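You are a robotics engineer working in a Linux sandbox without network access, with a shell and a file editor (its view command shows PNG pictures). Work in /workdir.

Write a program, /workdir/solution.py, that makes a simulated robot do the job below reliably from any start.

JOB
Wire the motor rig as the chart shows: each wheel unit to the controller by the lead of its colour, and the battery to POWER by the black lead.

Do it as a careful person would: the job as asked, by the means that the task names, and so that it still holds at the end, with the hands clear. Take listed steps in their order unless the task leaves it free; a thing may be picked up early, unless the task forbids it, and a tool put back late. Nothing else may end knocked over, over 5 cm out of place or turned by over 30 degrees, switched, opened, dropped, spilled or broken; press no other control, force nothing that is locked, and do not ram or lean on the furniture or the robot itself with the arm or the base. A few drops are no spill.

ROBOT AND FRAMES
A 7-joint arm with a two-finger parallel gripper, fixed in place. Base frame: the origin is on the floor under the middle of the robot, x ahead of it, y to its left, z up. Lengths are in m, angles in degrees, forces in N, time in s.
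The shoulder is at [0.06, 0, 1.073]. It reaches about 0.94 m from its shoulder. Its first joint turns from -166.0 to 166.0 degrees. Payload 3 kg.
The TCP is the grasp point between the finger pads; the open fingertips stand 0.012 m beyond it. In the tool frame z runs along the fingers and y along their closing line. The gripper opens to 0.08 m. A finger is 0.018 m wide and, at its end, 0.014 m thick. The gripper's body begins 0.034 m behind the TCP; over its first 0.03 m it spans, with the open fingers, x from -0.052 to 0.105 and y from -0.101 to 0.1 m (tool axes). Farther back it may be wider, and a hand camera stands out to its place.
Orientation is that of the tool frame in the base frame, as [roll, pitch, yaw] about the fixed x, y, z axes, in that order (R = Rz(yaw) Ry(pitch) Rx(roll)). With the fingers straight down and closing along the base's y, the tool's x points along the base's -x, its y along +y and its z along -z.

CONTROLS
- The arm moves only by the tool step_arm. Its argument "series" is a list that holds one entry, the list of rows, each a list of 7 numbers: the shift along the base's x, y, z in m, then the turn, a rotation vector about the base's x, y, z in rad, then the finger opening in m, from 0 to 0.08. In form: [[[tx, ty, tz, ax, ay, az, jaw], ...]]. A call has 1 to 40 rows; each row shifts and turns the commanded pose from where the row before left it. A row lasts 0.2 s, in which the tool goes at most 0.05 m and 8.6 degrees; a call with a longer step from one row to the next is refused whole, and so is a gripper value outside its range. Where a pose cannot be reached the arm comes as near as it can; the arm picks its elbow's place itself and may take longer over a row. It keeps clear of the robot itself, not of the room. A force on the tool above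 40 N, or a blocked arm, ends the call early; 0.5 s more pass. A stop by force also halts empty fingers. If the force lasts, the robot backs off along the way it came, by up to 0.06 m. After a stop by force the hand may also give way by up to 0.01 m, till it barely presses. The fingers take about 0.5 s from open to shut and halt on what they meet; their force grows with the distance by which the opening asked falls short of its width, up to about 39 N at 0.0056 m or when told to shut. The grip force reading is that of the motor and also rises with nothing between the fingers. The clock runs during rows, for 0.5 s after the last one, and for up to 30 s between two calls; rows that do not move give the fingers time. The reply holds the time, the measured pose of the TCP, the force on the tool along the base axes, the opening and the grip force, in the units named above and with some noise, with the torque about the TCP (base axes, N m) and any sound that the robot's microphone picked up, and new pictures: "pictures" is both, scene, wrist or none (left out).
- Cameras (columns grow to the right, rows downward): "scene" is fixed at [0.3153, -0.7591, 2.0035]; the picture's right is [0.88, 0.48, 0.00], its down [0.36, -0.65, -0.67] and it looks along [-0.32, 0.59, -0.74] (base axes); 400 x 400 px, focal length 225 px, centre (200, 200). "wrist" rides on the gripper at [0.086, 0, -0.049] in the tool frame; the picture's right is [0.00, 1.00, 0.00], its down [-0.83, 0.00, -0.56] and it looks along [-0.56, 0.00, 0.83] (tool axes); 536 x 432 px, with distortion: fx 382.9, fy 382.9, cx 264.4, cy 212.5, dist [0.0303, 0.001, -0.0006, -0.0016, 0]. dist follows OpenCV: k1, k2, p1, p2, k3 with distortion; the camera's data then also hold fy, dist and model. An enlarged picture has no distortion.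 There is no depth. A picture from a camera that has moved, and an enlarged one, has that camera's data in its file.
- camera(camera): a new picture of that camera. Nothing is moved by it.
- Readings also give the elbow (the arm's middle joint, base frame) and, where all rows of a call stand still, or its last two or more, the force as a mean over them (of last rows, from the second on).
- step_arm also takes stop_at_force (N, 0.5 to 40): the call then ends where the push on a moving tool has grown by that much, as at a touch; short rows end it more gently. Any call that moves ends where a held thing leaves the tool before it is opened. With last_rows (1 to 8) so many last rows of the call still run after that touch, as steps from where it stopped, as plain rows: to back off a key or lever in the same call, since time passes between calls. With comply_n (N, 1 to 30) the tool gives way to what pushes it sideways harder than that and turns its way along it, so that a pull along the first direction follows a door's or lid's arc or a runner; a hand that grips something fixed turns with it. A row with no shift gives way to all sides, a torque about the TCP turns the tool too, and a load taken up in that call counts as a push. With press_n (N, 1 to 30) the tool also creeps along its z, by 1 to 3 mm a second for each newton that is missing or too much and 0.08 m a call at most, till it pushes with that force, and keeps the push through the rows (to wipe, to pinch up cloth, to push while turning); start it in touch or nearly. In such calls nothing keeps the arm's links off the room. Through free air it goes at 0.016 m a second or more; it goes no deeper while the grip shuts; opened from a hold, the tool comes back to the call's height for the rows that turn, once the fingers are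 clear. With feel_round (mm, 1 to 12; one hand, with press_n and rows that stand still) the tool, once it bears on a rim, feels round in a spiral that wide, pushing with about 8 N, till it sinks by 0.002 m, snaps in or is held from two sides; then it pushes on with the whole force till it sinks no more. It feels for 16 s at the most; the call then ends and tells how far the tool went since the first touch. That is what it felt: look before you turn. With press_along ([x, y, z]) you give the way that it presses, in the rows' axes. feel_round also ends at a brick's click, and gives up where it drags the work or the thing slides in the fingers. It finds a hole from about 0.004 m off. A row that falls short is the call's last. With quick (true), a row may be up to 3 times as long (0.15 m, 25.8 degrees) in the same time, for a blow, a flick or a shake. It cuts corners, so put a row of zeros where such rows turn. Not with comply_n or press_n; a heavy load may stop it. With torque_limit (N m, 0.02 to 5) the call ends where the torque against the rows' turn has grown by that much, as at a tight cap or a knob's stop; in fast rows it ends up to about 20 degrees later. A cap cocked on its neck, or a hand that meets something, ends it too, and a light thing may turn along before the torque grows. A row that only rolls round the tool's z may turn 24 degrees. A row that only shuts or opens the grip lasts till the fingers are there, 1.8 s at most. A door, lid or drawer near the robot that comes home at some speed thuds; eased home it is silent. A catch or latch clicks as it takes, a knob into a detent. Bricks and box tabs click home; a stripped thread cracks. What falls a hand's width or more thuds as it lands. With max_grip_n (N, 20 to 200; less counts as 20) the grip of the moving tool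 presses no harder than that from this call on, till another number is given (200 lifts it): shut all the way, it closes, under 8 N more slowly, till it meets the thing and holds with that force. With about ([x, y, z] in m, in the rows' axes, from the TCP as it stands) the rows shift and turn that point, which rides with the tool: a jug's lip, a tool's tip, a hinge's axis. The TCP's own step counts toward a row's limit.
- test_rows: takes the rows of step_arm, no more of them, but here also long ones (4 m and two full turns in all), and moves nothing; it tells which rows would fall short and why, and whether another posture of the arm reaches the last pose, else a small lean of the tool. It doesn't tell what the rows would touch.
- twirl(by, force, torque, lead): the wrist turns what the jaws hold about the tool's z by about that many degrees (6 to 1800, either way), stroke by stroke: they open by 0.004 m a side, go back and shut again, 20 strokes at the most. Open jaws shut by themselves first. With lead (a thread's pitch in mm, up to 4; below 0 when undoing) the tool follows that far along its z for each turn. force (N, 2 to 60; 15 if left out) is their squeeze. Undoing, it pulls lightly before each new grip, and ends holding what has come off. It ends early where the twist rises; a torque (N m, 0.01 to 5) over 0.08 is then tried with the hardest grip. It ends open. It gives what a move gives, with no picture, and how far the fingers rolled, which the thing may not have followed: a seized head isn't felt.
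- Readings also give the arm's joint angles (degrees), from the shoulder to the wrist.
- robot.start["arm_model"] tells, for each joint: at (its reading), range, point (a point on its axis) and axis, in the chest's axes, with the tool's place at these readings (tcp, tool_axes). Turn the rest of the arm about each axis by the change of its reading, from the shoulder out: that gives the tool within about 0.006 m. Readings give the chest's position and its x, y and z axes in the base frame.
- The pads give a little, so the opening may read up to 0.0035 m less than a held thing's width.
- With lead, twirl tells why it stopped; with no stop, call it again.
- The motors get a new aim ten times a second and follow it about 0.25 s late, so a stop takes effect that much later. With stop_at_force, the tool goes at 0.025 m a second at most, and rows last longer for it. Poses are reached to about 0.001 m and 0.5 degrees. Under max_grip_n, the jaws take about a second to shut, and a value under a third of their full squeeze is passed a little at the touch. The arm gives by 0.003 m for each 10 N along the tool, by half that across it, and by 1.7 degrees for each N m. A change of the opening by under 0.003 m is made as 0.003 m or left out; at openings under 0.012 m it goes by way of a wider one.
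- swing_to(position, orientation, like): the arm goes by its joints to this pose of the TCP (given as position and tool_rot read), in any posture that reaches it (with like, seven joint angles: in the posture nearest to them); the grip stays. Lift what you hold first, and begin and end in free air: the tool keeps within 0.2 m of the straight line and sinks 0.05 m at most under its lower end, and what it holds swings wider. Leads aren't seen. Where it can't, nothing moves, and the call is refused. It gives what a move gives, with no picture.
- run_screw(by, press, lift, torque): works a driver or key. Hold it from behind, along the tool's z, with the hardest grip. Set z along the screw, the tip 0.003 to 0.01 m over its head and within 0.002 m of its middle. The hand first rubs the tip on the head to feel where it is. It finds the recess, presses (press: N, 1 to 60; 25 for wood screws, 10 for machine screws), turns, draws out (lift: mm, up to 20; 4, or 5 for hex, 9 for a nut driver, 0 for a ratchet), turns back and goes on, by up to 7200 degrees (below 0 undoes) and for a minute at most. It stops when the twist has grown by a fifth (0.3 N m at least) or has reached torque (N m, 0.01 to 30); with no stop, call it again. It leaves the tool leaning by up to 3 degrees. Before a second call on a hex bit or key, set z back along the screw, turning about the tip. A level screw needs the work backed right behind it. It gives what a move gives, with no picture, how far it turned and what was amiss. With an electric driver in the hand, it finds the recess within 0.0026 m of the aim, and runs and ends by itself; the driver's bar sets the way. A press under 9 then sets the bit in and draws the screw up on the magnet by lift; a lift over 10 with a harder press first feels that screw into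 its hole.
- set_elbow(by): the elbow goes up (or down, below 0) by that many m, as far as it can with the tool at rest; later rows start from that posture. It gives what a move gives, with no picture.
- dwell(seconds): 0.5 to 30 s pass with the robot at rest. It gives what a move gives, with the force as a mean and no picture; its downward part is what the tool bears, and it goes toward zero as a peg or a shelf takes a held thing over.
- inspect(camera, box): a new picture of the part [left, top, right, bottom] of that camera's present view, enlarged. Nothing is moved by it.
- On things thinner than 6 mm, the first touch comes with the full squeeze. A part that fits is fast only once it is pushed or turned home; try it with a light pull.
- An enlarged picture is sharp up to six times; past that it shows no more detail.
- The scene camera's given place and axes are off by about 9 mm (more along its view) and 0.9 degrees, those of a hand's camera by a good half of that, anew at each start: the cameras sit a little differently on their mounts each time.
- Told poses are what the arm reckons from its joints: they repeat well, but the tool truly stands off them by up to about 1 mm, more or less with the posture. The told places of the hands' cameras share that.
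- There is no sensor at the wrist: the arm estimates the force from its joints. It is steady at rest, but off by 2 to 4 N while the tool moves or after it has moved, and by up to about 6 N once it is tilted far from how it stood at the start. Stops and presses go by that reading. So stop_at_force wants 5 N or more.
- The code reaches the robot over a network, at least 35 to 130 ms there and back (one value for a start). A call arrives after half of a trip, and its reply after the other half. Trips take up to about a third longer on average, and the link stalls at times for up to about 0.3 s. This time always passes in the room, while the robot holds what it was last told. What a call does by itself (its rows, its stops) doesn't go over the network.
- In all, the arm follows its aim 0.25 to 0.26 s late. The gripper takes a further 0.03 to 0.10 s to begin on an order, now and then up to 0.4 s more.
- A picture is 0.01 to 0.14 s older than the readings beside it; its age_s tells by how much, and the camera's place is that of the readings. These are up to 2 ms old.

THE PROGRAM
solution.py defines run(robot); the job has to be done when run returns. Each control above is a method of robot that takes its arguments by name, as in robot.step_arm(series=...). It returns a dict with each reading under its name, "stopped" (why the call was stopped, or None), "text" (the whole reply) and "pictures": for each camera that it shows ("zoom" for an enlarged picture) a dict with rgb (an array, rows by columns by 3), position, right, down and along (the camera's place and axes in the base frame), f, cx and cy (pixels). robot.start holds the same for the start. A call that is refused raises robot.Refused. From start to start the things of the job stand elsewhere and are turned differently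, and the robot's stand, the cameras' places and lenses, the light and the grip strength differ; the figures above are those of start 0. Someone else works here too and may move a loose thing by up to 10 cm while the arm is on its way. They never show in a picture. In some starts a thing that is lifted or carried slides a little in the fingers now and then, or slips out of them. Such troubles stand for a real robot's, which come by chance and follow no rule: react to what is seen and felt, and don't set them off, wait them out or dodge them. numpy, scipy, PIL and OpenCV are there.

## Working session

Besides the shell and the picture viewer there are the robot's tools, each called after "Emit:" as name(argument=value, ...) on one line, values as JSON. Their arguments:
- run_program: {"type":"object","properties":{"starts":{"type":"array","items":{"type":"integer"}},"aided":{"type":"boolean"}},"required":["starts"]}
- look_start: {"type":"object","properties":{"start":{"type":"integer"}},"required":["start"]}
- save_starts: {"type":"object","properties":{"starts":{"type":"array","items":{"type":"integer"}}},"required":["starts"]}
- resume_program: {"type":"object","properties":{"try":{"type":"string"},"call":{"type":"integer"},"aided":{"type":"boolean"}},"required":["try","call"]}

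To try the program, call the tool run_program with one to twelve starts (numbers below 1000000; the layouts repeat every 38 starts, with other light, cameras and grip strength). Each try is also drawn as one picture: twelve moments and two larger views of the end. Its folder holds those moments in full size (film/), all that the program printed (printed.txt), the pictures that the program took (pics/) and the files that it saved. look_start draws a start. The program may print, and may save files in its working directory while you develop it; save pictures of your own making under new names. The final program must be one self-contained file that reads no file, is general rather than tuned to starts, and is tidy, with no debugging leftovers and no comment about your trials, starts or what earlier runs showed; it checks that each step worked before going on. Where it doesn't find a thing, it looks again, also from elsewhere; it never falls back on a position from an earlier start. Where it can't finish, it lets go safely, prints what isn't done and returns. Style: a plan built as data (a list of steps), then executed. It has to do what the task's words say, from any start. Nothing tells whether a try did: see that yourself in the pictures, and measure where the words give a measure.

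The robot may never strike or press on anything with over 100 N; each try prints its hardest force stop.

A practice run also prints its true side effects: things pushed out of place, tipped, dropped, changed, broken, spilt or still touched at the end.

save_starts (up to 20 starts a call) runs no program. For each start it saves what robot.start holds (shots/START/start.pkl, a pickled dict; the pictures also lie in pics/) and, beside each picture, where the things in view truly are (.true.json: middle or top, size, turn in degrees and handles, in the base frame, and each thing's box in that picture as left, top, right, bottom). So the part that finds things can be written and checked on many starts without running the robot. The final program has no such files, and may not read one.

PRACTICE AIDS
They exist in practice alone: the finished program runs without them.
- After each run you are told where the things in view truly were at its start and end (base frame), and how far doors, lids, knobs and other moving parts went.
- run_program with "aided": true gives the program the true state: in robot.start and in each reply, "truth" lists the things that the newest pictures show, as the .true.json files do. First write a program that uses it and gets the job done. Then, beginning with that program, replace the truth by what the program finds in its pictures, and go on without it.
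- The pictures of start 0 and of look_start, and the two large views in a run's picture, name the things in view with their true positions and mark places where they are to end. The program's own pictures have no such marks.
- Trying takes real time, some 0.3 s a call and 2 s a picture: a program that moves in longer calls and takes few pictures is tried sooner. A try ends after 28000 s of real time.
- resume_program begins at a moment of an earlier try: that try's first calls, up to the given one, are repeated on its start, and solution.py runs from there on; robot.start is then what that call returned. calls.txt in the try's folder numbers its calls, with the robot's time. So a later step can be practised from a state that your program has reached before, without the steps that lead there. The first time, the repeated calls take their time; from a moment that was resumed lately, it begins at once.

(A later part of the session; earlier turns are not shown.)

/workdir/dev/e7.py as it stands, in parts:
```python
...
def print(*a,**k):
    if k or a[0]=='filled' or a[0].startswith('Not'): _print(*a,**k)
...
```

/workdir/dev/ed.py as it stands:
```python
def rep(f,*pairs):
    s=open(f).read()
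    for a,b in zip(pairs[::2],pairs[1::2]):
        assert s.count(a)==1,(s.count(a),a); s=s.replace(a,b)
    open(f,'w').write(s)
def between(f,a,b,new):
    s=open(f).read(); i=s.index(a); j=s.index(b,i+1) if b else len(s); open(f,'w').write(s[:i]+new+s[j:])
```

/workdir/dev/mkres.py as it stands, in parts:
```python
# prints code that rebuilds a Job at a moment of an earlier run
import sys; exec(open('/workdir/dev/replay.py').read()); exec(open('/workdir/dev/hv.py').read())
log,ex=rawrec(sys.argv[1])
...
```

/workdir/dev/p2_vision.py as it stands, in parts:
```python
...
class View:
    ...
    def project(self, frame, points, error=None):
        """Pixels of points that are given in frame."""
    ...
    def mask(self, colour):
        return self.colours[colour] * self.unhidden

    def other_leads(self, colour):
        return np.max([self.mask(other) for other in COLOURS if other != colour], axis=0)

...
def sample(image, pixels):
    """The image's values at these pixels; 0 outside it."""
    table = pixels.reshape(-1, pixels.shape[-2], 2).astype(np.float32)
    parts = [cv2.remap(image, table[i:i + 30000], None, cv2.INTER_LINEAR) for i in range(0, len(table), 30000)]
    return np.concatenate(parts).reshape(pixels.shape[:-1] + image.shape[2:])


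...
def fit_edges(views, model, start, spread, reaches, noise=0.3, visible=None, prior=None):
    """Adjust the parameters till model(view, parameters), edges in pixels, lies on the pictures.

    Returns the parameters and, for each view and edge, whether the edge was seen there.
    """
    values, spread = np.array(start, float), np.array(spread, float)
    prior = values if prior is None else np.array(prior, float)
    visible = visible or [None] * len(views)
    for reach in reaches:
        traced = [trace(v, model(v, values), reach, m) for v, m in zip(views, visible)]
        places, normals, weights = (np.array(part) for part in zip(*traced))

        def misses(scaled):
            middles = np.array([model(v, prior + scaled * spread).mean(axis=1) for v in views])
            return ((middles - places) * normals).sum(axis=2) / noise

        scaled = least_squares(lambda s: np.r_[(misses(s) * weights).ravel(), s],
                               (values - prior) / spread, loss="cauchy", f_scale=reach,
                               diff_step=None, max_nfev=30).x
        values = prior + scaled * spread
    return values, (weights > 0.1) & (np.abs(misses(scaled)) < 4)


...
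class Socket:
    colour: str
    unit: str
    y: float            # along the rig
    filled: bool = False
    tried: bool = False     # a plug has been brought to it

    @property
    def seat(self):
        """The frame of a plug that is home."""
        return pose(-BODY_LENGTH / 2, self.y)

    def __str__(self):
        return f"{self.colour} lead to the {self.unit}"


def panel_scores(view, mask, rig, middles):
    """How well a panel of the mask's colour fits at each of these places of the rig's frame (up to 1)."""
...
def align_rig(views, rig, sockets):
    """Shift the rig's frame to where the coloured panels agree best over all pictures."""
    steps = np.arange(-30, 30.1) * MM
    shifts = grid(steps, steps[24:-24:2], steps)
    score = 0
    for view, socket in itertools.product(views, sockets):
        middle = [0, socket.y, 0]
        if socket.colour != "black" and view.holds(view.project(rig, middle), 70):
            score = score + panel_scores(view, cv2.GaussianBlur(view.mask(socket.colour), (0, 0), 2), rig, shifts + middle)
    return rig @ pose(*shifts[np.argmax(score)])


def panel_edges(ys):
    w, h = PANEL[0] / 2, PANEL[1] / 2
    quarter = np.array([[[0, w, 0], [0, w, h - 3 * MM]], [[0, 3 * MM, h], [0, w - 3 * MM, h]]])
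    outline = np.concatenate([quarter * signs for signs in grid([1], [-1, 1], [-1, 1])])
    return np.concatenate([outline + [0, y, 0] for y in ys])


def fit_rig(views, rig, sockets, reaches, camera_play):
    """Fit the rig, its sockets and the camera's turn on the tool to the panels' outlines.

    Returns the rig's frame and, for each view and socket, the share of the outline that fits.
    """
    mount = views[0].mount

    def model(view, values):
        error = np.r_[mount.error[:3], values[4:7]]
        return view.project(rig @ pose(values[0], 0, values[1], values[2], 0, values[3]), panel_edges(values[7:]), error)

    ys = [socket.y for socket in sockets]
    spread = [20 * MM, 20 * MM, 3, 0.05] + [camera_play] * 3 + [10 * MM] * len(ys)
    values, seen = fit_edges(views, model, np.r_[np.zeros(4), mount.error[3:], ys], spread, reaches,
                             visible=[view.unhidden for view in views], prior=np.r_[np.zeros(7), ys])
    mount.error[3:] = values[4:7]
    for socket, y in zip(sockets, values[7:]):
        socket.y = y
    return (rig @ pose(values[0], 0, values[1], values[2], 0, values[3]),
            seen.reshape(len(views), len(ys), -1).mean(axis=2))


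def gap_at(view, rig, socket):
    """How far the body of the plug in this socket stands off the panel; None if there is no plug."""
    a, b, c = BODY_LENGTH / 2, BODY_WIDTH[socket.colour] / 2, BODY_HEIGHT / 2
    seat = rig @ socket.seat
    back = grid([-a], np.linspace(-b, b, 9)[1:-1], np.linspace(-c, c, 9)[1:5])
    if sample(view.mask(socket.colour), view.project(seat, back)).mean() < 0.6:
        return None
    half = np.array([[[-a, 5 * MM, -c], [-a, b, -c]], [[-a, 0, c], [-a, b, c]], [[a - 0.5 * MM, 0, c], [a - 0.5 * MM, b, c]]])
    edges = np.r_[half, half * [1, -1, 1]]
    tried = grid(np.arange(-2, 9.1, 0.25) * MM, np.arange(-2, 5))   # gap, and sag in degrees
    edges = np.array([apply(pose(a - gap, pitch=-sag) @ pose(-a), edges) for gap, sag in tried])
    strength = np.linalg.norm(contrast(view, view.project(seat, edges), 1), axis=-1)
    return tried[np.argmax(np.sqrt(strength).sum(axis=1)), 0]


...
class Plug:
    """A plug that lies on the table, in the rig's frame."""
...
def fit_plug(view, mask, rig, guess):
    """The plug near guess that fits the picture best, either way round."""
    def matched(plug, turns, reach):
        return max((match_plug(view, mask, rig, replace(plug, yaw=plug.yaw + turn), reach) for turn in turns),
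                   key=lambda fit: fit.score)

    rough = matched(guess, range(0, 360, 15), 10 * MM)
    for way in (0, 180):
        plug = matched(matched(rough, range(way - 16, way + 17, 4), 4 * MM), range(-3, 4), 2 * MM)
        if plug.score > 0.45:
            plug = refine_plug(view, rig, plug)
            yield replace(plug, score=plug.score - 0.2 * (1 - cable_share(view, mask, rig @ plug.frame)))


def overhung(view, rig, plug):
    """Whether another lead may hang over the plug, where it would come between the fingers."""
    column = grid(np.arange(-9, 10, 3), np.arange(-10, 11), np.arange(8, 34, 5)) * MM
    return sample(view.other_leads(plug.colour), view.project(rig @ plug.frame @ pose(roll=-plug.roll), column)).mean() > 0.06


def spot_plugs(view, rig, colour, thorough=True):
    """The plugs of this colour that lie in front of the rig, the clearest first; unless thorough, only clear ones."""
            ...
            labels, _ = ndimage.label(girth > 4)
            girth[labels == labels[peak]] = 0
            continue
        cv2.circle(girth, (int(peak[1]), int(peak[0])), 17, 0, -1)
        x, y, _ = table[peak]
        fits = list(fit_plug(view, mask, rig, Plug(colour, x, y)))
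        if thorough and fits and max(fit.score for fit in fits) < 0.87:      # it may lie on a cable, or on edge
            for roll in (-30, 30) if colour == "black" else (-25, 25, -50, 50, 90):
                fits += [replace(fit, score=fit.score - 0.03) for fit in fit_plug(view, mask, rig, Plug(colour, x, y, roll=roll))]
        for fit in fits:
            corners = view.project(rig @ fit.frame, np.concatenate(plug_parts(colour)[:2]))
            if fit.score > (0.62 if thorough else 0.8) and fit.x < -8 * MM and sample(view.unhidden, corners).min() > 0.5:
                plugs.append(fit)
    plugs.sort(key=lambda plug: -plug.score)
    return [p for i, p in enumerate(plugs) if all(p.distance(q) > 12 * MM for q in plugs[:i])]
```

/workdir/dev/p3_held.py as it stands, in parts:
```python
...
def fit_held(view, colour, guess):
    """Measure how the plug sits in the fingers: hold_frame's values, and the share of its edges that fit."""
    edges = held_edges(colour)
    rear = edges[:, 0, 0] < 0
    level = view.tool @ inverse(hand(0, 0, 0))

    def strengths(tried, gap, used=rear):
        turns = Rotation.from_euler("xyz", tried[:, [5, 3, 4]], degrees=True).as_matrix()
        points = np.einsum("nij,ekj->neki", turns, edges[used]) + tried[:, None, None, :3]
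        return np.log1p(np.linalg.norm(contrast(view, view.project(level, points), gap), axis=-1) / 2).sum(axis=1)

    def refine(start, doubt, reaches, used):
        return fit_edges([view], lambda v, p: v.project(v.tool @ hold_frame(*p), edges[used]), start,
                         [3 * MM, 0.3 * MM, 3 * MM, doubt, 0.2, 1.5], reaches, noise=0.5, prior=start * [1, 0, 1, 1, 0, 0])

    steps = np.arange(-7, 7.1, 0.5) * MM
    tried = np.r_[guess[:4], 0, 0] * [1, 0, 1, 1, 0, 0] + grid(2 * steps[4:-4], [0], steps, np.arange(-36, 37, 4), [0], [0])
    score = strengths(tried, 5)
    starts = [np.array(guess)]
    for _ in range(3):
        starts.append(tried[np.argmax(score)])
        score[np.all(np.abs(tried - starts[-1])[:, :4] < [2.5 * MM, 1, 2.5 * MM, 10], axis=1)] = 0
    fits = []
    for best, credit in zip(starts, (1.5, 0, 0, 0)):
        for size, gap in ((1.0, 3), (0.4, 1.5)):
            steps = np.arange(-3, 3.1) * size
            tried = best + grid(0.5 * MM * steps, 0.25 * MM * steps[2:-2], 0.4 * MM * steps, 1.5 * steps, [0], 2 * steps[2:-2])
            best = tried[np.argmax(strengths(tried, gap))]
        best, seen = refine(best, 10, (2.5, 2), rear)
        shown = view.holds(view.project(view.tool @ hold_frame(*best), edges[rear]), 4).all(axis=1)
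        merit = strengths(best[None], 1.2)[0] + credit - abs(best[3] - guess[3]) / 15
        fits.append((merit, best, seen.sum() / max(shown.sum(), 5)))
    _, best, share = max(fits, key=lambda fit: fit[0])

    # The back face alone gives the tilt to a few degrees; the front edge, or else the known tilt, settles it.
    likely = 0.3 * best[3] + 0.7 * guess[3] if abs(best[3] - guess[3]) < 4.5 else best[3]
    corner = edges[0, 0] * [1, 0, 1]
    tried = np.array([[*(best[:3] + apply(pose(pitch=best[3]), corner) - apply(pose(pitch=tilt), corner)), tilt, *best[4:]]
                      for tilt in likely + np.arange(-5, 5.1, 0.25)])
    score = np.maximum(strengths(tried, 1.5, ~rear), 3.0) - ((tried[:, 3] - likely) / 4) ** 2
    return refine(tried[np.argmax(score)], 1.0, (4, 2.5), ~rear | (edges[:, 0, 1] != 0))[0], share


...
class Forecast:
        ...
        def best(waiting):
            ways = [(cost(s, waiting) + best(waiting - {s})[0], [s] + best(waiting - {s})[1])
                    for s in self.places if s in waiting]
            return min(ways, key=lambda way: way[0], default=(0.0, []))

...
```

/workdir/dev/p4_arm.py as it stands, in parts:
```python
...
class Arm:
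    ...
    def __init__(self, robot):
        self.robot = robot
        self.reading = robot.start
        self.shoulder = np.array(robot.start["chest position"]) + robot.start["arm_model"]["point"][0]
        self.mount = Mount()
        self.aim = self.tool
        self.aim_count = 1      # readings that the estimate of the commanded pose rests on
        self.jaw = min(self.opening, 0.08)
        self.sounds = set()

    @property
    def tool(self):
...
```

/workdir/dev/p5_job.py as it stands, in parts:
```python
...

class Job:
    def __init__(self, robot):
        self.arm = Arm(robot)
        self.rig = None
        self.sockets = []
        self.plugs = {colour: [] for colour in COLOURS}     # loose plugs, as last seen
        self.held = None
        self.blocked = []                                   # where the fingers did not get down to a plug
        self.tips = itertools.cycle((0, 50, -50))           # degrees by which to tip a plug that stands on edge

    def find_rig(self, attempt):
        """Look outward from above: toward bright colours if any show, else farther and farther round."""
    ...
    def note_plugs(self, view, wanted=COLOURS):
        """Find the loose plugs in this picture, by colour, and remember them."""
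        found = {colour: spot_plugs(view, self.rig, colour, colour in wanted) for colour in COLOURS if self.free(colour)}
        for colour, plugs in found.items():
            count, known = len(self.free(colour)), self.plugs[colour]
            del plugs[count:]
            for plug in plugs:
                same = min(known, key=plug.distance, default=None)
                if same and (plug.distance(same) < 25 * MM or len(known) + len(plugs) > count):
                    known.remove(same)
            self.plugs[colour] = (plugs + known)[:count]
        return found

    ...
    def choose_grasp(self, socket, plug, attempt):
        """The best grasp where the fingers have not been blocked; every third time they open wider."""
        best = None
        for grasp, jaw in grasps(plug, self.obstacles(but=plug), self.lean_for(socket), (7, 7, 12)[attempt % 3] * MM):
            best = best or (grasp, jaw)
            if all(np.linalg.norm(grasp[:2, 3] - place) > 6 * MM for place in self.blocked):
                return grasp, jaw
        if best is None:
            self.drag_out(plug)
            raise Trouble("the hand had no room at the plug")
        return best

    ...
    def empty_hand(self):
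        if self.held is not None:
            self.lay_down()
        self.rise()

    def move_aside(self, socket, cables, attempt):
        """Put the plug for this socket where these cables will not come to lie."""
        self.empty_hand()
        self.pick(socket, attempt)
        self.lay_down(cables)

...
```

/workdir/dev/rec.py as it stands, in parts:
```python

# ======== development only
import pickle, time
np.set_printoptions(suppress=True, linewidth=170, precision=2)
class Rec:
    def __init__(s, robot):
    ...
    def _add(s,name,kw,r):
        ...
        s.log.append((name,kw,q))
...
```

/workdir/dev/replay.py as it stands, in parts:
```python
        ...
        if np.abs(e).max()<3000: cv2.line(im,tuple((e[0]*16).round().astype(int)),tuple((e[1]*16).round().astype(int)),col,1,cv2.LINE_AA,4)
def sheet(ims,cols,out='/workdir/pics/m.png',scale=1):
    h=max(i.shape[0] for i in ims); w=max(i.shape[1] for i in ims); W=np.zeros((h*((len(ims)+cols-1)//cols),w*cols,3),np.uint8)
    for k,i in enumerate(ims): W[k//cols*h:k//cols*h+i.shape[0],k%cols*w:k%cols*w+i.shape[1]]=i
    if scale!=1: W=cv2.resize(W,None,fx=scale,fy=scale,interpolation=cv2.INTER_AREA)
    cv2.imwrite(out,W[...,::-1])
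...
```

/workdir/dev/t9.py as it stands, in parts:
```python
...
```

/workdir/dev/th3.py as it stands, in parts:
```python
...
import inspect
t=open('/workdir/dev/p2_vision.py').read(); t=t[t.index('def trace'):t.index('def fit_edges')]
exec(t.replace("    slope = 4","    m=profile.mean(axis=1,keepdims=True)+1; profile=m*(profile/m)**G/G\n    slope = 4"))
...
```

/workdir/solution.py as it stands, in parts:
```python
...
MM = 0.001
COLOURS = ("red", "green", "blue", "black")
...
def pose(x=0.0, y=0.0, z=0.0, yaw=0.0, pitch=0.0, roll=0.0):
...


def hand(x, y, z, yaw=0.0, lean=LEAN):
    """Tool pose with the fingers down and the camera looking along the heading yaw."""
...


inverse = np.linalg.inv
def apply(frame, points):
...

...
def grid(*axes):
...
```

View /workdir/pics/m.png

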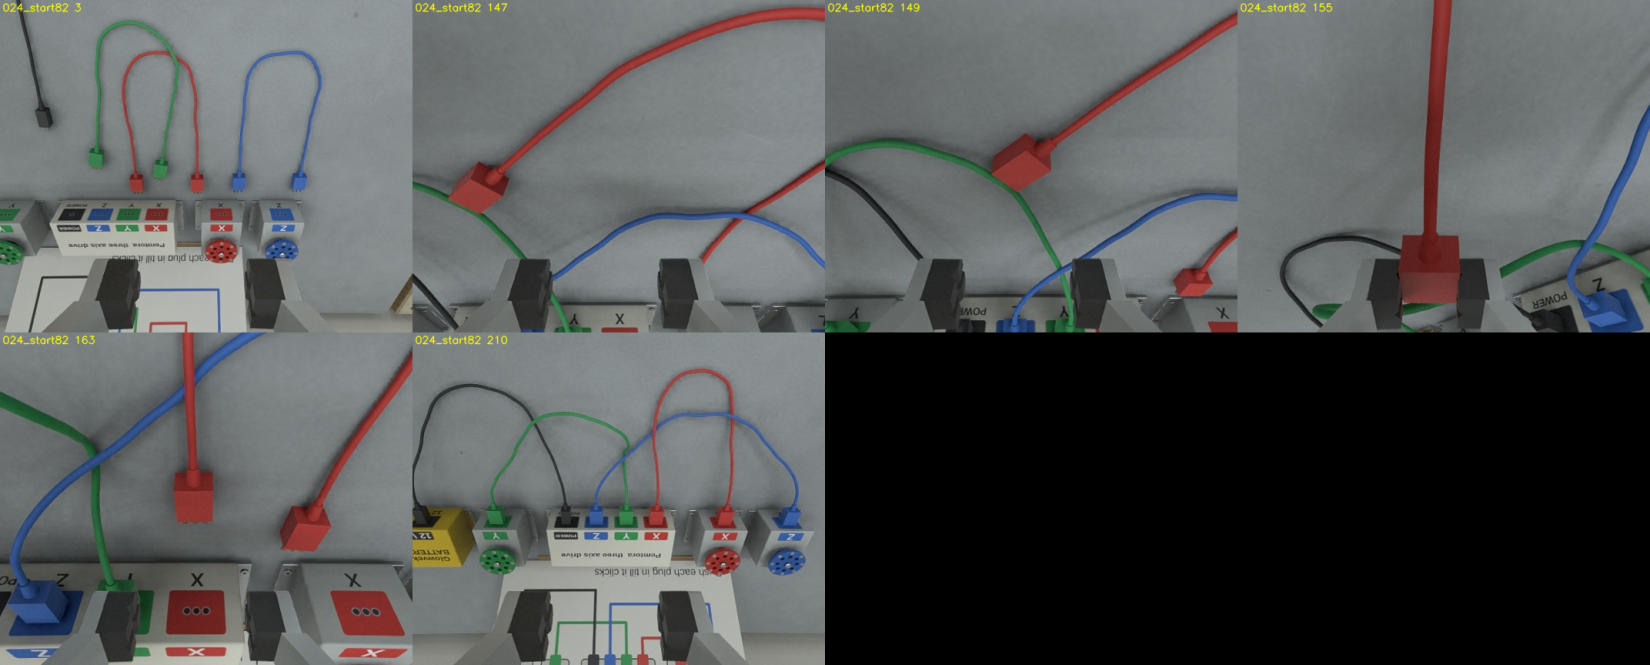

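```bash
cd /workdir/dev; python3 - <<'E'
from ed import *
rep('p2_vision.py',
'''            score = score + panel_scores(view, cv2.GaussianBlur(view.mask(socket.colour), (0, 0), 2), rig, shifts + middle)
''','''            mask = cv2.GaussianBlur(view.mask(socket.colour), (0, 0), 2)
            score = score + panel_scores(view, mask, rig, shifts + middle)
''',
'''    def model(view, values):
        error = np.r_[mount.error[:3], values[4:7]]
        return view.project(rig @ pose(values[0], 0, values[1], values[2], 0, values[3]), panel_edges(values[7:]), error)
''','''    def moved(values):
        x, z, yaw, roll = values[:4]
        return rig @ pose(x, 0, z, yaw, 0, roll)

    def model(view, values):
        return view.project(moved(values), panel_edges(values[7:]), np.r_[mount.error[:3], values[4:7]])
''',
'''    return (rig @ pose(values[0], 0, values[1], values[2], 0, values[3]),
            seen.reshape(len(views), len(ys), -1).mean(axis=2))
''','''    return moved(values), seen.reshape(len(views), len(ys), -1).mean(axis=2)
''',
'''    half = np.array([[[-a, 5 * MM, -c], [-a, b, -c]], [[-a, 0, c], [-a, b, c]], [[a - 0.5 * MM, 0, c], [a - 0.5 * MM, b, c]]])
''','''    half = np.array([[[-a, 5 * MM, -c], [-a, b, -c]],                   # back face, below
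                     [[-a, 0, c], [-a, b, c]],                          # back face, above
                     [[a - 0.5 * MM, 0, c], [a - 0.5 * MM, b, c]]])     # front, above
''',
'''    return sample(view.other_leads(plug.colour), view.project(rig @ plug.frame @ pose(roll=-plug.roll), column)).mean() > 0.06
''','''    pixels = view.project(rig @ plug.frame @ pose(roll=-plug.roll), column)
    return sample(view.other_leads(plug.colour), pixels).mean() > 0.06
''',
'''                fits += [replace(fit, score=fit.score - 0.03) for fit in fit_plug(view, mask, rig, Plug(colour, x, y, roll=roll))]
''','''                rolled = fit_plug(view, mask, rig, Plug(colour, x, y, roll=roll))
                fits += [replace(fit, score=fit.score - 0.03) for fit in rolled]
''',
'''            if fit.score > (0.62 if thorough else 0.8) and fit.x < -8 * MM and sample(view.unhidden, corners).min() > 0.5:
''','''            whole = sample(view.unhidden, corners).min() > 0.5
            if whole and fit.score > (0.62 if thorough else 0.8) and fit.x < -8 * MM:
''',
'''    """The plug near guess that fits the picture best, either way round."""''','''    """The plug near guess that fits the picture best, once for each way round."""''',
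'''(values - prior) / spread, loss="cauchy", f_scale=reach,
                               diff_step=None, max_nfev=30).x''','''(values - prior) / spread, loss="cauchy", f_scale=reach, max_nfev=30).x''',
'''    y: float            # along the rig''','''    y: float                # along the rig''')
rep('p3_held.py',
'''    tried = np.r_[guess[:4], 0, 0] * [1, 0, 1, 1, 0, 0] + grid(2 * steps[4:-4], [0], steps, np.arange(-36, 37, 4), [0], [0])
''','''    tried = guess * free + grid(2 * steps[4:-4], [0], steps, np.arange(-36, 37, 4), [0], [0])
''',
'''prior=start * [1, 0, 1, 1, 0, 0])''','''prior=start * free)''',
'''    level = view.tool @ inverse(hand(0, 0, 0))
''','''    level = view.tool @ inverse(hand(0, 0, 0))
    free = np.array([1, 0, 1, 1, 0, 0])     # the pads hold the other values at zero
''',
'''            tried = best + grid(0.5 * MM * steps, 0.25 * MM * steps[2:-2], 0.4 * MM * steps, 1.5 * steps, [0], 2 * steps[2:-2])
''','''            few = steps[2:-2]
            tried = best + grid(0.5 * MM * steps, 0.25 * MM * few, 0.4 * MM * steps, 1.5 * steps, [0], 2 * few)
''',
'''    tried = np.array([[*(best[:3] + apply(pose(pitch=best[3]), corner) - apply(pose(pitch=tilt), corner)), tilt, *best[4:]]
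''','''    pivot = best[:3] + apply(pose(pitch=best[3]), corner)
    tried = np.array([[*(pivot - apply(pose(pitch=tilt), corner)), tilt, *best[4:]]
''')
rep('p4_arm.py','''        self.sounds = set()
''','''        self.sounds = set()
        self.last_view = None
''')
rep('p5_job.py','''        found = {colour: spot_plugs(view, self.rig, colour, colour in wanted) for colour in COLOURS if self.free(colour)}
''','''        found = {colour: spot_plugs(view, self.rig, colour, thorough=colour in wanted)
                 for colour in COLOURS if self.free(colour)}
''','''        self.empty_hand()
        if "pop" in self.arm.sounds:''','''        self.empty_hand()
        socket.filled = False
        if "pop" in self.arm.sounds:''','''class Job:
''','''class Job:
    """What is known of the rig and the plugs, and the actions that the plan's steps consist of."""

''','''            best = best or (grasp, jaw)''','''            best = best or (grasp, jaw)''')
E
bash b.sh; awk 'length>120{print FILENAME":"FNR": "length}' p[0-9]_*.py; python3 - <<'E'
import re,ast,collections
s=open('/workdir/solution.py').read(); c=collections.Counter(re.findall(r'[A-Za-z_]\w*',s)); t=ast.parse(s)
names=set()
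for n in ast.walk(t):
    if isinstance(n,(ast.FunctionDef,ast.ClassDef)): names.add(n.name)
    if isinstance(n,ast.Name) and isinstance(n.ctx,ast.Store): names.add(n.id)
    if isinstance(n,ast.Attribute) and isinstance(n.ctx,ast.Store): names.add(n.attr)
    if isinstance(n,ast.alias): names.add(n.asname or n.name)
print('once',[n for n in names if c[n]<2])
for f in ast.walk(t):
    if isinstance(f,ast.FunctionDef):
        st={n.id for n in ast.walk(f) if isinstance(n,ast.Name) and isinstance(n.ctx,ast.Store)}|{a.arg for a in f.args.args}; ld={n.id for n in ast.walk(f) if isinstance(n,ast.Name) and isinstance(n.ctx,ast.Load)}
        if st-ld-{'_','self'}: print(f.name,st-ld-{'_','self'})
E
grep -n -i 'truth\|pickle\|open(\|debug\|trial' ../solution.py; python3 t9.py 024_start9*; sed -n '/moving about/,/def look_from/p' p5_job.py
```

```text
once ['__str__']
check {'attempt'}
withdraw {'attempt'}
024_start90 [0.88 0.89 0.89 0.9  0.88 0.89 0.9  0.88]  [  69.   175.2   23.  -175.   -23.   275.3  -68.9 -284.8]
024_start92 [0.9  0.89 0.9  0.89 0.89 0.88 0.89 0.89]  [  69.   174.9   22.9 -175.1  -23.1  274.6  -69.2 -285.2]
024_start94 [0.89 0.88 0.9  0.9  0.89 0.89 0.89 0.87]  [  69.   175.1   22.9 -175.1  -23.1  275.1  -69.1 -284.9]
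    # ------------------------------------------------------------ moving about

    @property
    def place(self):
        """The tool's commanded pose in the rig's frame."""
        return inverse(self.rig) @ self.arm.aim

    def at_height(self, height):
        return raised(self.arm.aim, height - self.place[2, 3])

    def carry(self, *goals, **options):
        """Move the held plug slowly, and go back if it or a lead is caught."""
        start = self.arm.aim
        try:
            self.arm.move(*goals, stop_at_force=CATCH_FORCE, **options)
        except Trouble:
            self.check_grip()
            self.held.tangled = True
            self.arm.move(start, stop_at_force=CATCH_FORCE, touching=True)
            raise

    def draw_back(self):
        """Get the held plug away from the sockets, and out from under the plugs in them or whatever held it down."""
        frame = inverse(self.rig) @ self.arm.tool @ self.held.frame
        outline = apply(frame, grid([-23, 23], [-7, 7], [0]) * MM)
        on_table = frame[2, 3] < -BODY_HEIGHT
        way = outline[:, 0].max() + 10 * MM
        if any(socket.filled and np.abs(outline[:, 1] - socket.y).min() < 25 * MM for socket in self.sockets):
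            way += BODY_LENGTH + SLEEVE_LENGTH
        if on_table and self.held.tangled:
            way = max(way, 40 * MM)
        if way > 4 * MM:
            self.arm.move(shifted(self.arm.tool, self.rig[:3, :3] @ [-way, 0, 2 * MM * on_table]), step=4 * MM)

    def rise(self):
        """Go straight up to where the hand is above the rig and the leads."""
        if self.place[2, 3] > TRAVEL_HEIGHT - 3 * MM:
            return
        if self.held is None:
            self.arm.move(self.at_height(TRAVEL_HEIGHT), stop_at_force=2 * CATCH_FORCE)
        else:
            self.draw_back()
            self.carry(self.at_height(TRAVEL_HEIGHT))

    def lower(self, goal, force):
        """Go down, gently at the end, and tell whether the hand got there before it met this force."""
        near = self.arm.aim[2, 3] < goal[2, 3] + 20 * MM
        if near or self.arm.move(raised(goal, 18 * MM), stop_at_force=CATCH_FORCE, touching=True):
            self.arm.move(goal, step=2.5 * MM, stop_at_force=force, touching=True)
        return self.arm.aim[2, 3] < goal[2, 3] + 2 * MM

    def look_from(self, place, roughly=True):
```

Emit:
run_program(starts=[20,21,22,23,24,25,26,27,28,29,30,31], aided=false)

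```text
start 20: the program ran to its end; ended at 369 s after 181 calls; force stops 0; side effects: none; picture: runs/025_start20/film.png
truly, at the start (base frame, m): red motor lead middle [0.339, 0.234, 0.744]; red motor plug middle [0.405, 0.349, 0.747], turned -52.0 degrees; red motor plug middle [0.467, 0.271, 0.747], turned -52.0 degrees; green motor lead middle [0.441, 0.231, 0.743]; green motor plug middle [0.515, 0.342, 0.747], turned -55.0 degrees; green motor plug middle [0.571, 0.26, 0.747], turned -55.0 degrees; blue motor lead middle [0.181, 0.396, 0.743]; blue motor plug middle [0.291, 0.471, 0.747], turned -34.0 degrees; black power lead middle [0.443, 0.079, 0.742]; black power plug middle [0.545, 0.164, 0.747], turned -72.0 degrees; black power plug middle [0.576, 0.069, 0.747], turned -72.0 degrees
truly, at the end (base frame, m): red motor lead middle [0.335, 0.404, 0.758]; red motor plug middle [0.388, 0.522, 0.78], turned -45.0 degrees; red motor plug middle [0.463, 0.447, 0.78], turned -45.0 degrees; green motor lead middle [0.481, 0.266, 0.757]; green motor plug middle [0.495, 0.415, 0.78], turned -45.0 degrees; green motor plug middle [0.635, 0.275, 0.78], turned -45.0 degrees; blue motor lead middle [0.352, 0.417, 0.763]; blue motor plug middle [0.317, 0.593, 0.78], turned -45.0 degrees; blue motor plug middle [0.528, 0.382, 0.78], turned -45.0 degrees; black power lead middle [0.555, 0.194, 0.759]; black power plug middle [0.56, 0.35, 0.78], turned -45.0 degrees; black power plug middle [0.713, 0.197, 0.78], turned -45.0 degrees
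The rig is wired.

start 21: the program ran to its end; ended at 372 s after 183 calls; force stops 0; side effects: none; picture: runs/025_start21/film.png
truly, at the start (base frame, m): red motor lead middle [0.355, 0.378, 0.743]; red motor plug middle [0.407, 0.501, 0.747], turned -45.0 degrees; red motor plug middle [0.478, 0.431, 0.747], turned -45.0 degrees; green motor lead middle [0.461, 0.268, 0.743]; green motor plug middle [0.549, 0.369, 0.747], turned -63.0 degrees; green motor plug middle [0.594, 0.28, 0.747], turned -63.0 degrees; blue motor lead middle [0.222, 0.51, 0.743]; blue motor plug middle [0.314, 0.607, 0.747], turned -66.0 degrees; blue motor plug middle [0.355, 0.516, 0.747], turned -66.0 degrees; black power lead middle [0.49, 0.143, 0.743]; black power plug middle [0.515, 0.274, 0.747], turned -31.0 degrees; black power plug middle [0.599, 0.22, 0.747], turned -32.0 degrees
truly, at the end (base frame, m): red motor lead middle [0.381, 0.429, 0.758]; red motor plug middle [0.423, 0.558, 0.78], turned -45.0 degrees; red motor plug middle [0.498, 0.483, 0.78], turned -45.0 degrees; green motor lead middle [0.517, 0.3, 0.758]; green motor plug middle [0.531, 0.45, 0.78], turned -45.0 degrees; green motor plug middle [0.671, 0.31, 0.78], turned -45.0 degrees; blue motor lead middle [0.387, 0.452, 0.764]; blue motor plug middle [0.352, 0.628, 0.78], turned -45.0 degrees; blue motor plug middle [0.563, 0.418, 0.78], turned -45.0 degrees; black power lead middle [0.592, 0.227, 0.759]; black power plug middle [0.596, 0.385, 0.78], turned -45.0 degrees; black power plug middle [0.749, 0.232, 0.78], turned -45.0 degrees
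The rig is wired.

start 22: the program ran to its end; ended at 464 s after 219 calls; force stops 0; side effects: none; picture: runs/025_start22/film.png
truly, at the start (base frame, m): red motor lead middle [0.241, 0.336, 0.743]; red motor plug middle [0.355, 0.404, 0.747], turned -81.0 degrees; red motor plug middle [0.371, 0.306, 0.747], turned -82.0 degrees; green motor lead middle [0.369, 0.266, 0.743]; green motor plug middle [0.429, 0.366, 0.747], turned -44.0 degrees; green motor plug middle [0.501, 0.297, 0.747], turned -44.0 degrees; blue motor lead middle [0.047, 0.553, 0.743]; blue motor plug middle [0.156, 0.63, 0.747], turned -77.0 degrees; blue motor plug middle [0.179, 0.532, 0.747], turned -77.0 degrees; black power lead middle [0.377, 0.145, 0.742]; black power plug middle [0.476, 0.236, 0.747], turned -69.0 degrees; black power plug middle [0.511, 0.142, 0.747], turned -69.0 degrees
truly, at the end (base frame, m): red motor lead middle [0.269, 0.47, 0.757]; red motor plug middle [0.317, 0.593, 0.78], turned -45.0 degrees; red motor plug middle [0.392, 0.518, 0.78], turned -45.0 degrees; green motor lead middle [0.404, 0.357, 0.758]; green motor plug middle [0.424, 0.486, 0.78], turned -45.0 degrees; green motor plug middle [0.564, 0.346, 0.78], turned -45.0 degrees; blue motor lead middle [0.283, 0.487, 0.761]; blue motor plug middle [0.246, 0.664, 0.78], turned -45.0 degrees; blue motor plug middle [0.457, 0.453, 0.78], turned -45.0 degrees; black power lead middle [0.484, 0.265, 0.759]; black power plug middle [0.49, 0.421, 0.78], turned -45.0 degrees; black power plug middle [0.642, 0.268, 0.78], turned -45.0 degrees
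connect the blue lead to the wheel unit: the plug has slid too far in the fingers
The rig is wired.

start 23: the program ran to its end; ended at 393 s after 195 calls; force stops 0; side effects: none; picture: runs/025_start23/film.png
truly, at the start (base frame, m): red motor lead middle [0.236, 0.344, 0.743]; green motor lead middle [0.337, 0.286, 0.745]; green motor plug middle [0.374, 0.41, 0.747], turned -34.0 degrees; green motor plug middle [0.456, 0.354, 0.747], turned -49.0 degrees; blue motor lead middle [0.033, 0.517, 0.743]; black power lead middle [0.359, 0.296, 0.743]; black power plug middle [0.427, 0.408, 0.747], turned -51.0 degrees; black power plug middle [0.489, 0.33, 0.747], turned -49.0 degrees
truly, at the end (base frame, m): red motor lead middle [0.232, 0.506, 0.757]; red motor plug middle [0.281, 0.628, 0.78], turned -45.0 degrees; red motor plug middle [0.356, 0.553, 0.78], turned -45.0 degrees; green motor lead middle [0.376, 0.37, 0.758]; green motor plug middle [0.389, 0.521, 0.78], turned -45.0 degrees; green motor plug middle [0.529, 0.381, 0.78], turned -45.0 degrees; blue motor lead middle [0.245, 0.523, 0.764]; blue motor plug middle [0.211, 0.699, 0.78], turned -45.0 degrees; blue motor plug middle [0.422, 0.488, 0.78], turned -45.0 degrees; black power lead middle [0.451, 0.298, 0.758]; black power plug middle [0.454, 0.456, 0.78], turned -45.0 degrees; black power plug middle [0.607, 0.303, 0.78], turned -45.0 degrees
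The rig is wired.

start 24: the program ran to its end; ended at 365 s after 178 calls; force stops 0; side effects: none; picture: runs/025_start24/film.png
truly, at the start (base frame, m): red motor lead middle [0.271, 0.513, 0.743]; red motor plug middle [0.404, 0.528, 0.747], turned -62.0 degrees; green motor lead middle [0.374, 0.329, 0.743]; green motor plug middle [0.379, 0.463, 0.747], turned -22.0 degrees; green motor plug middle [0.469, 0.422, 0.747], turned -24.0 degrees; blue motor lead middle [0.156, 0.576, 0.743]; black power lead middle [0.451, 0.24, 0.743]; black power plug middle [0.491, 0.368, 0.747], turned -35.0 degrees; black power plug middle [0.567, 0.304, 0.747], turned -42.0 degrees
truly, at the end (base frame, m): red motor lead middle [0.308, 0.572, 0.757]; red motor plug middle [0.352, 0.699, 0.78], turned -45.0 degrees; red motor plug middle [0.427, 0.624, 0.78], turned -45.0 degrees; green motor lead middle [0.448, 0.438, 0.76]; green motor plug middle [0.46, 0.592, 0.78], turned -45.0 degrees; green motor plug middle [0.599, 0.451, 0.78], turned -45.0 degrees; blue motor lead middle [0.317, 0.593, 0.763]; blue motor plug middle [0.282, 0.77, 0.78], turned -45.0 degrees; blue motor plug middle [0.492, 0.559, 0.78], turned -45.0 degrees; black power lead middle [0.522, 0.369, 0.758]; black power plug middle [0.525, 0.527, 0.78], turned -45.0 degrees; black power plug middle [0.678, 0.374, 0.78], turned -45.0 degrees
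The rig is wired.

start 25: the program ran to its end; ended at 665 s after 276 calls; force stops 1, the hardest at 40 N; side effects: none; picture: runs/025_start25/film.png
truly, at the start (base frame, m): red motor lead middle [0.305, 0.265, 0.743]; red motor plug middle [0.373, 0.381, 0.747], turned -51.0 degrees; red motor plug middle [0.433, 0.301, 0.747], turned -53.0 degrees; green motor lead middle [0.285, 0.277, 0.744]; green motor plug middle [0.332, 0.402, 0.747], turned -43.0 degrees; green motor plug middle [0.405, 0.334, 0.747], turned -50.0 degrees; blue motor lead middle [0.144, 0.473, 0.743]; black power lead middle [0.409, 0.085, 0.741]; black power plug middle [0.392, 0.217, 0.747], turned -15.0 degrees; black power plug middle [0.489, 0.192, 0.747], turned -15.0 degrees
truly, at the end (base frame, m): red motor lead middle [0.378, 0.404, 0.766]; red motor plug middle [0.367, 0.538, 0.75], turned 31.0 degrees; red motor plug middle [0.427, 0.483, 0.78], turned -45.0 degrees; green motor lead middle [0.434, 0.325, 0.759]; green motor plug middle [0.46, 0.45, 0.78], turned -45.0 degrees; green motor plug middle [0.6, 0.31, 0.78], turned -45.0 degrees; blue motor lead middle [0.317, 0.453, 0.761]; blue motor plug middle [0.282, 0.628, 0.78], turned -45.0 degrees; blue motor plug middle [0.492, 0.418, 0.78], turned -45.0 degrees; black power lead middle [0.52, 0.23, 0.758]; black power plug middle [0.525, 0.385, 0.78], turned -45.0 degrees; black power plug middle [0.678, 0.233, 0.78], turned -45.0 degrees
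connect the green lead to the wheel unit: the plug has to be turned first
connect the blue lead to the controller: the arm was stopped in row 1: the force on the tool changed by as much as was asked; the commanded pose now lies on the row's line, as far along as the tool got
connect the blue lead to the controller: the arm was stopped in row 2: the force on the tool changed by as much as was asked; the commanded pose now lies on the row's line, as far along as the tool got
check the wiring: not every plug is home
connect the red lead to the wheel unit: the hand had no room at the plug
connect the red lead to the wheel unit: the hand had no room at the plug
connect the red lead to the wheel unit: the hand had no room at the plug
connect the red lead to the wheel unit: the hand had no room at the plug
connect the red lead to the wheel unit: the hand had no room at the plug
connect the red lead to the wheel unit: the hand had no room at the plug
check the wiring: not every plug is home
connect the red lead to the wheel unit: the hand had no room at the plug
connect the red lead to the wheel unit: the hand had no room at the plug
connect the red lead to the wheel unit: the hand had no room at the plug
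connect the red lead to the wheel unit: the hand had no room at the plug
connect the red lead to the wheel unit: the hand had no room at the plug
connect the red lead to the wheel unit: the hand had no room at the plug
check the wiring: not every plug is home
Not done: the red lead to the wheel unit.

start 26: the program ran to its end; ended at 370 s after 184 calls; force stops 0; side effects: none; picture: runs/025_start26/film.png
truly, at the start (base frame, m): red motor lead middle [0.273, 0.405, 0.743]; red motor plug middle [0.383, 0.481, 0.747], turned -78.0 degrees; red motor plug middle [0.405, 0.383, 0.747], turned -78.0 degrees; green motor lead middle [0.463, 0.279, 0.744]; green motor plug middle [0.489, 0.41, 0.747], turned -33.0 degrees; green motor plug middle [0.573, 0.355, 0.747], turned -33.0 degrees; blue motor lead middle [0.193, 0.505, 0.743]; blue motor plug middle [0.281, 0.605, 0.747], turned -63.0 degrees; blue motor plug middle [0.326, 0.516, 0.747], turned -63.0 degrees; black power lead middle [0.489, 0.16, 0.743]; black power plug middle [0.495, 0.294, 0.747], turned -27.0 degrees; black power plug middle [0.586, 0.252, 0.747], turned -25.0 degrees
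truly, at the end (base frame, m): red motor lead middle [0.343, 0.466, 0.758]; red motor plug middle [0.388, 0.593, 0.78], turned -45.0 degrees; red motor plug middle [0.463, 0.518, 0.78], turned -45.0 degrees; green motor lead middle [0.484, 0.333, 0.758]; green motor plug middle [0.495, 0.486, 0.78], turned -45.0 degrees; green motor plug middle [0.635, 0.346, 0.78], turned -45.0 degrees; blue motor lead middle [0.352, 0.487, 0.764]; blue motor plug middle [0.317, 0.664, 0.78], turned -45.0 degrees; blue motor plug middle [0.528, 0.453, 0.78], turned -45.0 degrees; black power lead middle [0.557, 0.263, 0.758]; black power plug middle [0.56, 0.421, 0.78], turned -45.0 degrees; black power plug middle [0.713, 0.268, 0.78], turned -45.0 degrees
The rig is wired.

start 27: the program ran to its end; ended at 373 s after 182 calls; force stops 0; side effects: none; picture: runs/025_start27/film.png
truly, at the start (base frame, m): red motor lead middle [0.308, 0.384, 0.743]; green motor lead middle [0.343, 0.346, 0.744]; green motor plug middle [0.468, 0.394, 0.747], turned -47.0 degrees; blue motor lead middle [0.08, 0.488, 0.741]; black power lead middle [0.404, 0.191, 0.742]; black power plug middle [0.454, 0.315, 0.747], turned -44.0 degrees; black power plug middle [0.526, 0.246, 0.747], turned -44.0 degrees
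truly, at the end (base frame, m): red motor lead middle [0.284, 0.529, 0.758]; red motor plug middle [0.317, 0.664, 0.78], turned -45.0 degrees; red motor plug middle [0.392, 0.589, 0.78], turned -45.0 degrees; green motor lead middle [0.397, 0.433, 0.761]; green motor plug middle [0.425, 0.556, 0.78], turned -45.0 degrees; green motor plug middle [0.565, 0.416, 0.78], turned -45.0 degrees; blue motor lead middle [0.283, 0.557, 0.763]; blue motor plug middle [0.246, 0.734, 0.78], turned -45.0 degrees; blue motor plug middle [0.457, 0.524, 0.78], turned -45.0 degrees; black power lead middle [0.484, 0.336, 0.759]; black power plug middle [0.49, 0.491, 0.78], turned -45.0 degrees; black power plug middle [0.643, 0.339, 0.78], turned -45.0 degrees
The rig is wired.

start 28: the program ran to its end; ended at 379 s after 181 calls; force stops 0; side effects: none; picture: runs/025_start28/film.png
truly, at the start (base frame, m): red motor lead middle [0.426, 0.468, 0.743]; red motor plug middle [0.548, 0.522, 0.747], turned -44.0 degrees; green motor lead middle [0.528, 0.356, 0.743]; green motor plug middle [0.596, 0.471, 0.747], turned -52.0 degrees; green motor plug middle [0.657, 0.391, 0.747], turned -52.0 degrees; blue motor lead middle [0.31, 0.531, 0.743]; black power lead middle [0.516, 0.178, 0.74]; black power plug middle [0.507, 0.311, 0.747], turned -18.0 degrees; black power plug middle [0.602, 0.28, 0.747], turned -18.0 degrees
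truly, at the end (base frame, m): red motor lead middle [0.414, 0.537, 0.758]; red motor plug middle [0.458, 0.664, 0.78], turned -45.0 degrees; red motor plug middle [0.533, 0.589, 0.78], turned -45.0 degrees; green motor lead middle [0.552, 0.407, 0.758]; green motor plug middle [0.566, 0.556, 0.78], turned -45.0 degrees; green motor plug middle [0.706, 0.416, 0.78], turned -45.0 degrees; blue motor lead middle [0.423, 0.558, 0.764]; blue motor plug middle [0.388, 0.734, 0.78], turned -45.0 degrees; blue motor plug middle [0.598, 0.524, 0.78], turned -45.0 degrees; black power lead middle [0.627, 0.334, 0.759]; black power plug middle [0.631, 0.491, 0.78], turned -45.0 degrees; black power plug middle [0.784, 0.339, 0.78], turned -45.0 degrees
The rig is wired.

start 29: the program ran to its end; ended at 390 s after 192 calls; force stops 0; side effects: none; picture: runs/025_start29/film.png
truly, at the start (base frame, m): red motor lead middle [0.398, 0.385, 0.743]; red motor plug middle [0.455, 0.506, 0.747], turned -47.0 degrees; red motor plug middle [0.523, 0.432, 0.747], turned -47.0 degrees; green motor lead middle [0.526, 0.307, 0.743]; green motor plug middle [0.597, 0.418, 0.747], turned -52.0 degrees; green motor plug middle [0.658, 0.339, 0.747], turned -53.0 degrees; blue motor lead middle [0.236, 0.591, 0.743]; blue motor plug middle [0.344, 0.67, 0.747], turned -76.0 degrees; blue motor plug middle [0.368, 0.573, 0.747], turned -76.0 degrees; black power lead middle [0.538, 0.184, 0.742]; black power plug middle [0.575, 0.315, 0.747], turned -36.0 degrees; black power plug middle [0.655, 0.247, 0.747], turned -41.0 degrees
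truly, at the end (base frame, m): red motor lead middle [0.445, 0.506, 0.757]; red motor plug middle [0.494, 0.628, 0.78], turned -45.0 degrees; red motor plug middle [0.569, 0.553, 0.78], turned -45.0 degrees; green motor lead middle [0.588, 0.371, 0.758]; green motor plug middle [0.601, 0.521, 0.78], turned -45.0 degrees; green motor plug middle [0.741, 0.381, 0.78], turned -45.0 degrees; blue motor lead middle [0.458, 0.522, 0.764]; blue motor plug middle [0.423, 0.699, 0.78], turned -45.0 degrees; blue motor plug middle [0.634, 0.488, 0.78], turned -45.0 degrees; black power lead middle [0.663, 0.298, 0.759]; black power plug middle [0.667, 0.456, 0.78], turned -45.0 degrees; black power plug middle [0.819, 0.303, 0.78], turned -45.0 degrees
The rig is wired.

start 30: the program ran to its end; ended at 404 s after 193 calls; force stops 0; side effects: none; picture: runs/025_start30/film.png
truly, at the start (base frame, m): red motor lead middle [0.279, 0.513, 0.743]; green motor lead middle [0.307, 0.498, 0.745]; green motor plug middle [0.439, 0.475, 0.747], turned -78.0 degrees; blue motor lead middle [0.128, 0.532, 0.742]; black power lead middle [0.435, 0.235, 0.742]; black power plug middle [0.435, 0.369, 0.747], turned -22.0 degrees; black power plug middle [0.528, 0.331, 0.747], turned -22.0 degrees
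truly, at the end (base frame, m): red motor lead middle [0.304, 0.592, 0.76]; red motor plug middle [0.317, 0.734, 0.78], turned -45.0 degrees; red motor plug middle [0.392, 0.66, 0.78], turned -45.0 degrees; green motor lead middle [0.405, 0.485, 0.758]; green motor plug middle [0.424, 0.627, 0.78], turned -45.0 degrees; green motor plug middle [0.564, 0.487, 0.78], turned -45.0 degrees; blue motor lead middle [0.282, 0.628, 0.764]; blue motor plug middle [0.246, 0.805, 0.78], turned -45.0 degrees; blue motor plug middle [0.457, 0.595, 0.78], turned -45.0 degrees; black power lead middle [0.486, 0.404, 0.759]; black power plug middle [0.49, 0.562, 0.78], turned -45.0 degrees; black power plug middle [0.642, 0.409, 0.78], turned -45.0 degrees
The rig is wired.

start 31: the program ran to its end; ended at 367 s after 179 calls; force stops 0; side effects: none; picture: runs/025_start31/film.png
truly, at the start (base frame, m): red motor lead middle [0.14, 0.505, 0.743]; blue motor lead middle [0.02, 0.66, 0.743]; black power lead middle [0.368, 0.254, 0.743]; black power plug middle [0.466, 0.345, 0.747], turned -69.0 degrees; black power plug middle [0.501, 0.251, 0.747], turned -69.0 degrees
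truly, at the end (base frame, m): red motor lead middle [0.201, 0.538, 0.758]; red motor plug middle [0.246, 0.664, 0.78], turned -45.0 degrees; red motor plug middle [0.321, 0.589, 0.78], turned -45.0 degrees; green motor lead middle [0.341, 0.406, 0.758]; green motor plug middle [0.354, 0.556, 0.78], turned -45.0 degrees; green motor plug middle [0.494, 0.416, 0.78], turned -45.0 degrees; blue motor lead middle [0.211, 0.557, 0.764]; blue motor plug middle [0.176, 0.734, 0.78], turned -45.0 degrees; blue motor plug middle [0.386, 0.524, 0.78], turned -45.0 degrees; black power lead middle [0.413, 0.336, 0.759]; black power plug middle [0.419, 0.491, 0.78], turned -45.0 degrees; black power plug middle [0.572, 0.338, 0.78], turned -45.0 degrees
The rig is wired.
```

```bash
cd /workdir/dev; mkdir -p v1; cp p[0-9]_*.py ../solution.py v1/; ls ../runs/025_start25/pics/*.png | xargs -n1 basename | tr '\n' ' ' | sed 's/_wrist.png//g; s/_zoom.png/z/g'; cat > pv.py <<'E'
import sys,cv2,numpy as np,glob
exec('def sheet'+open('/workdir/dev/replay.py').read().split('def sheet')[1])
ims=[]
for a in sys.argv[2:]:
    d,ks=a.split(':'); F=sorted(glob.glob('/workdir/runs/%s/pics/*_wrist.png'%d))
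    for k in ks.split(','):
        for f in (F[int(k.split('-')[0]):int(k.split('-')[1])+1] if '-' in k else [F[int(k)]]):
            im=(255*(cv2.imread(f)[...,::-1]/255)**0.75).astype(np.uint8).copy(); cv2.putText(im,'%d (%s)'%(F.index(f),f[-13:-10]),(3,30),0,1,(255,255,0),2); ims.append(im)
c=int(sys.argv[1]); sheet(ims,c,scale=min(1,1650/536/c))
E
python3 pv.py 6 025_start25:2,3,8-35
```

```text
000_scene.png 000 001 002 003 005 006 008 009 010 018 021 022z 037 046 054 062 065 066z 080 088 090 091z 105 112 115 116z 130 137 140 141z 154 161 164 165z 178 179 186 194 195 202 205 206z 218 236 237 238 239 240 241 258 264 266 267z 280 281 282 283 284 285 286 288 289 290 291 292 294 295 296 297 298 299 301 302 303 304 305 306 307 308 309 310 312 313 314 315 316 317 318 320 321 
```

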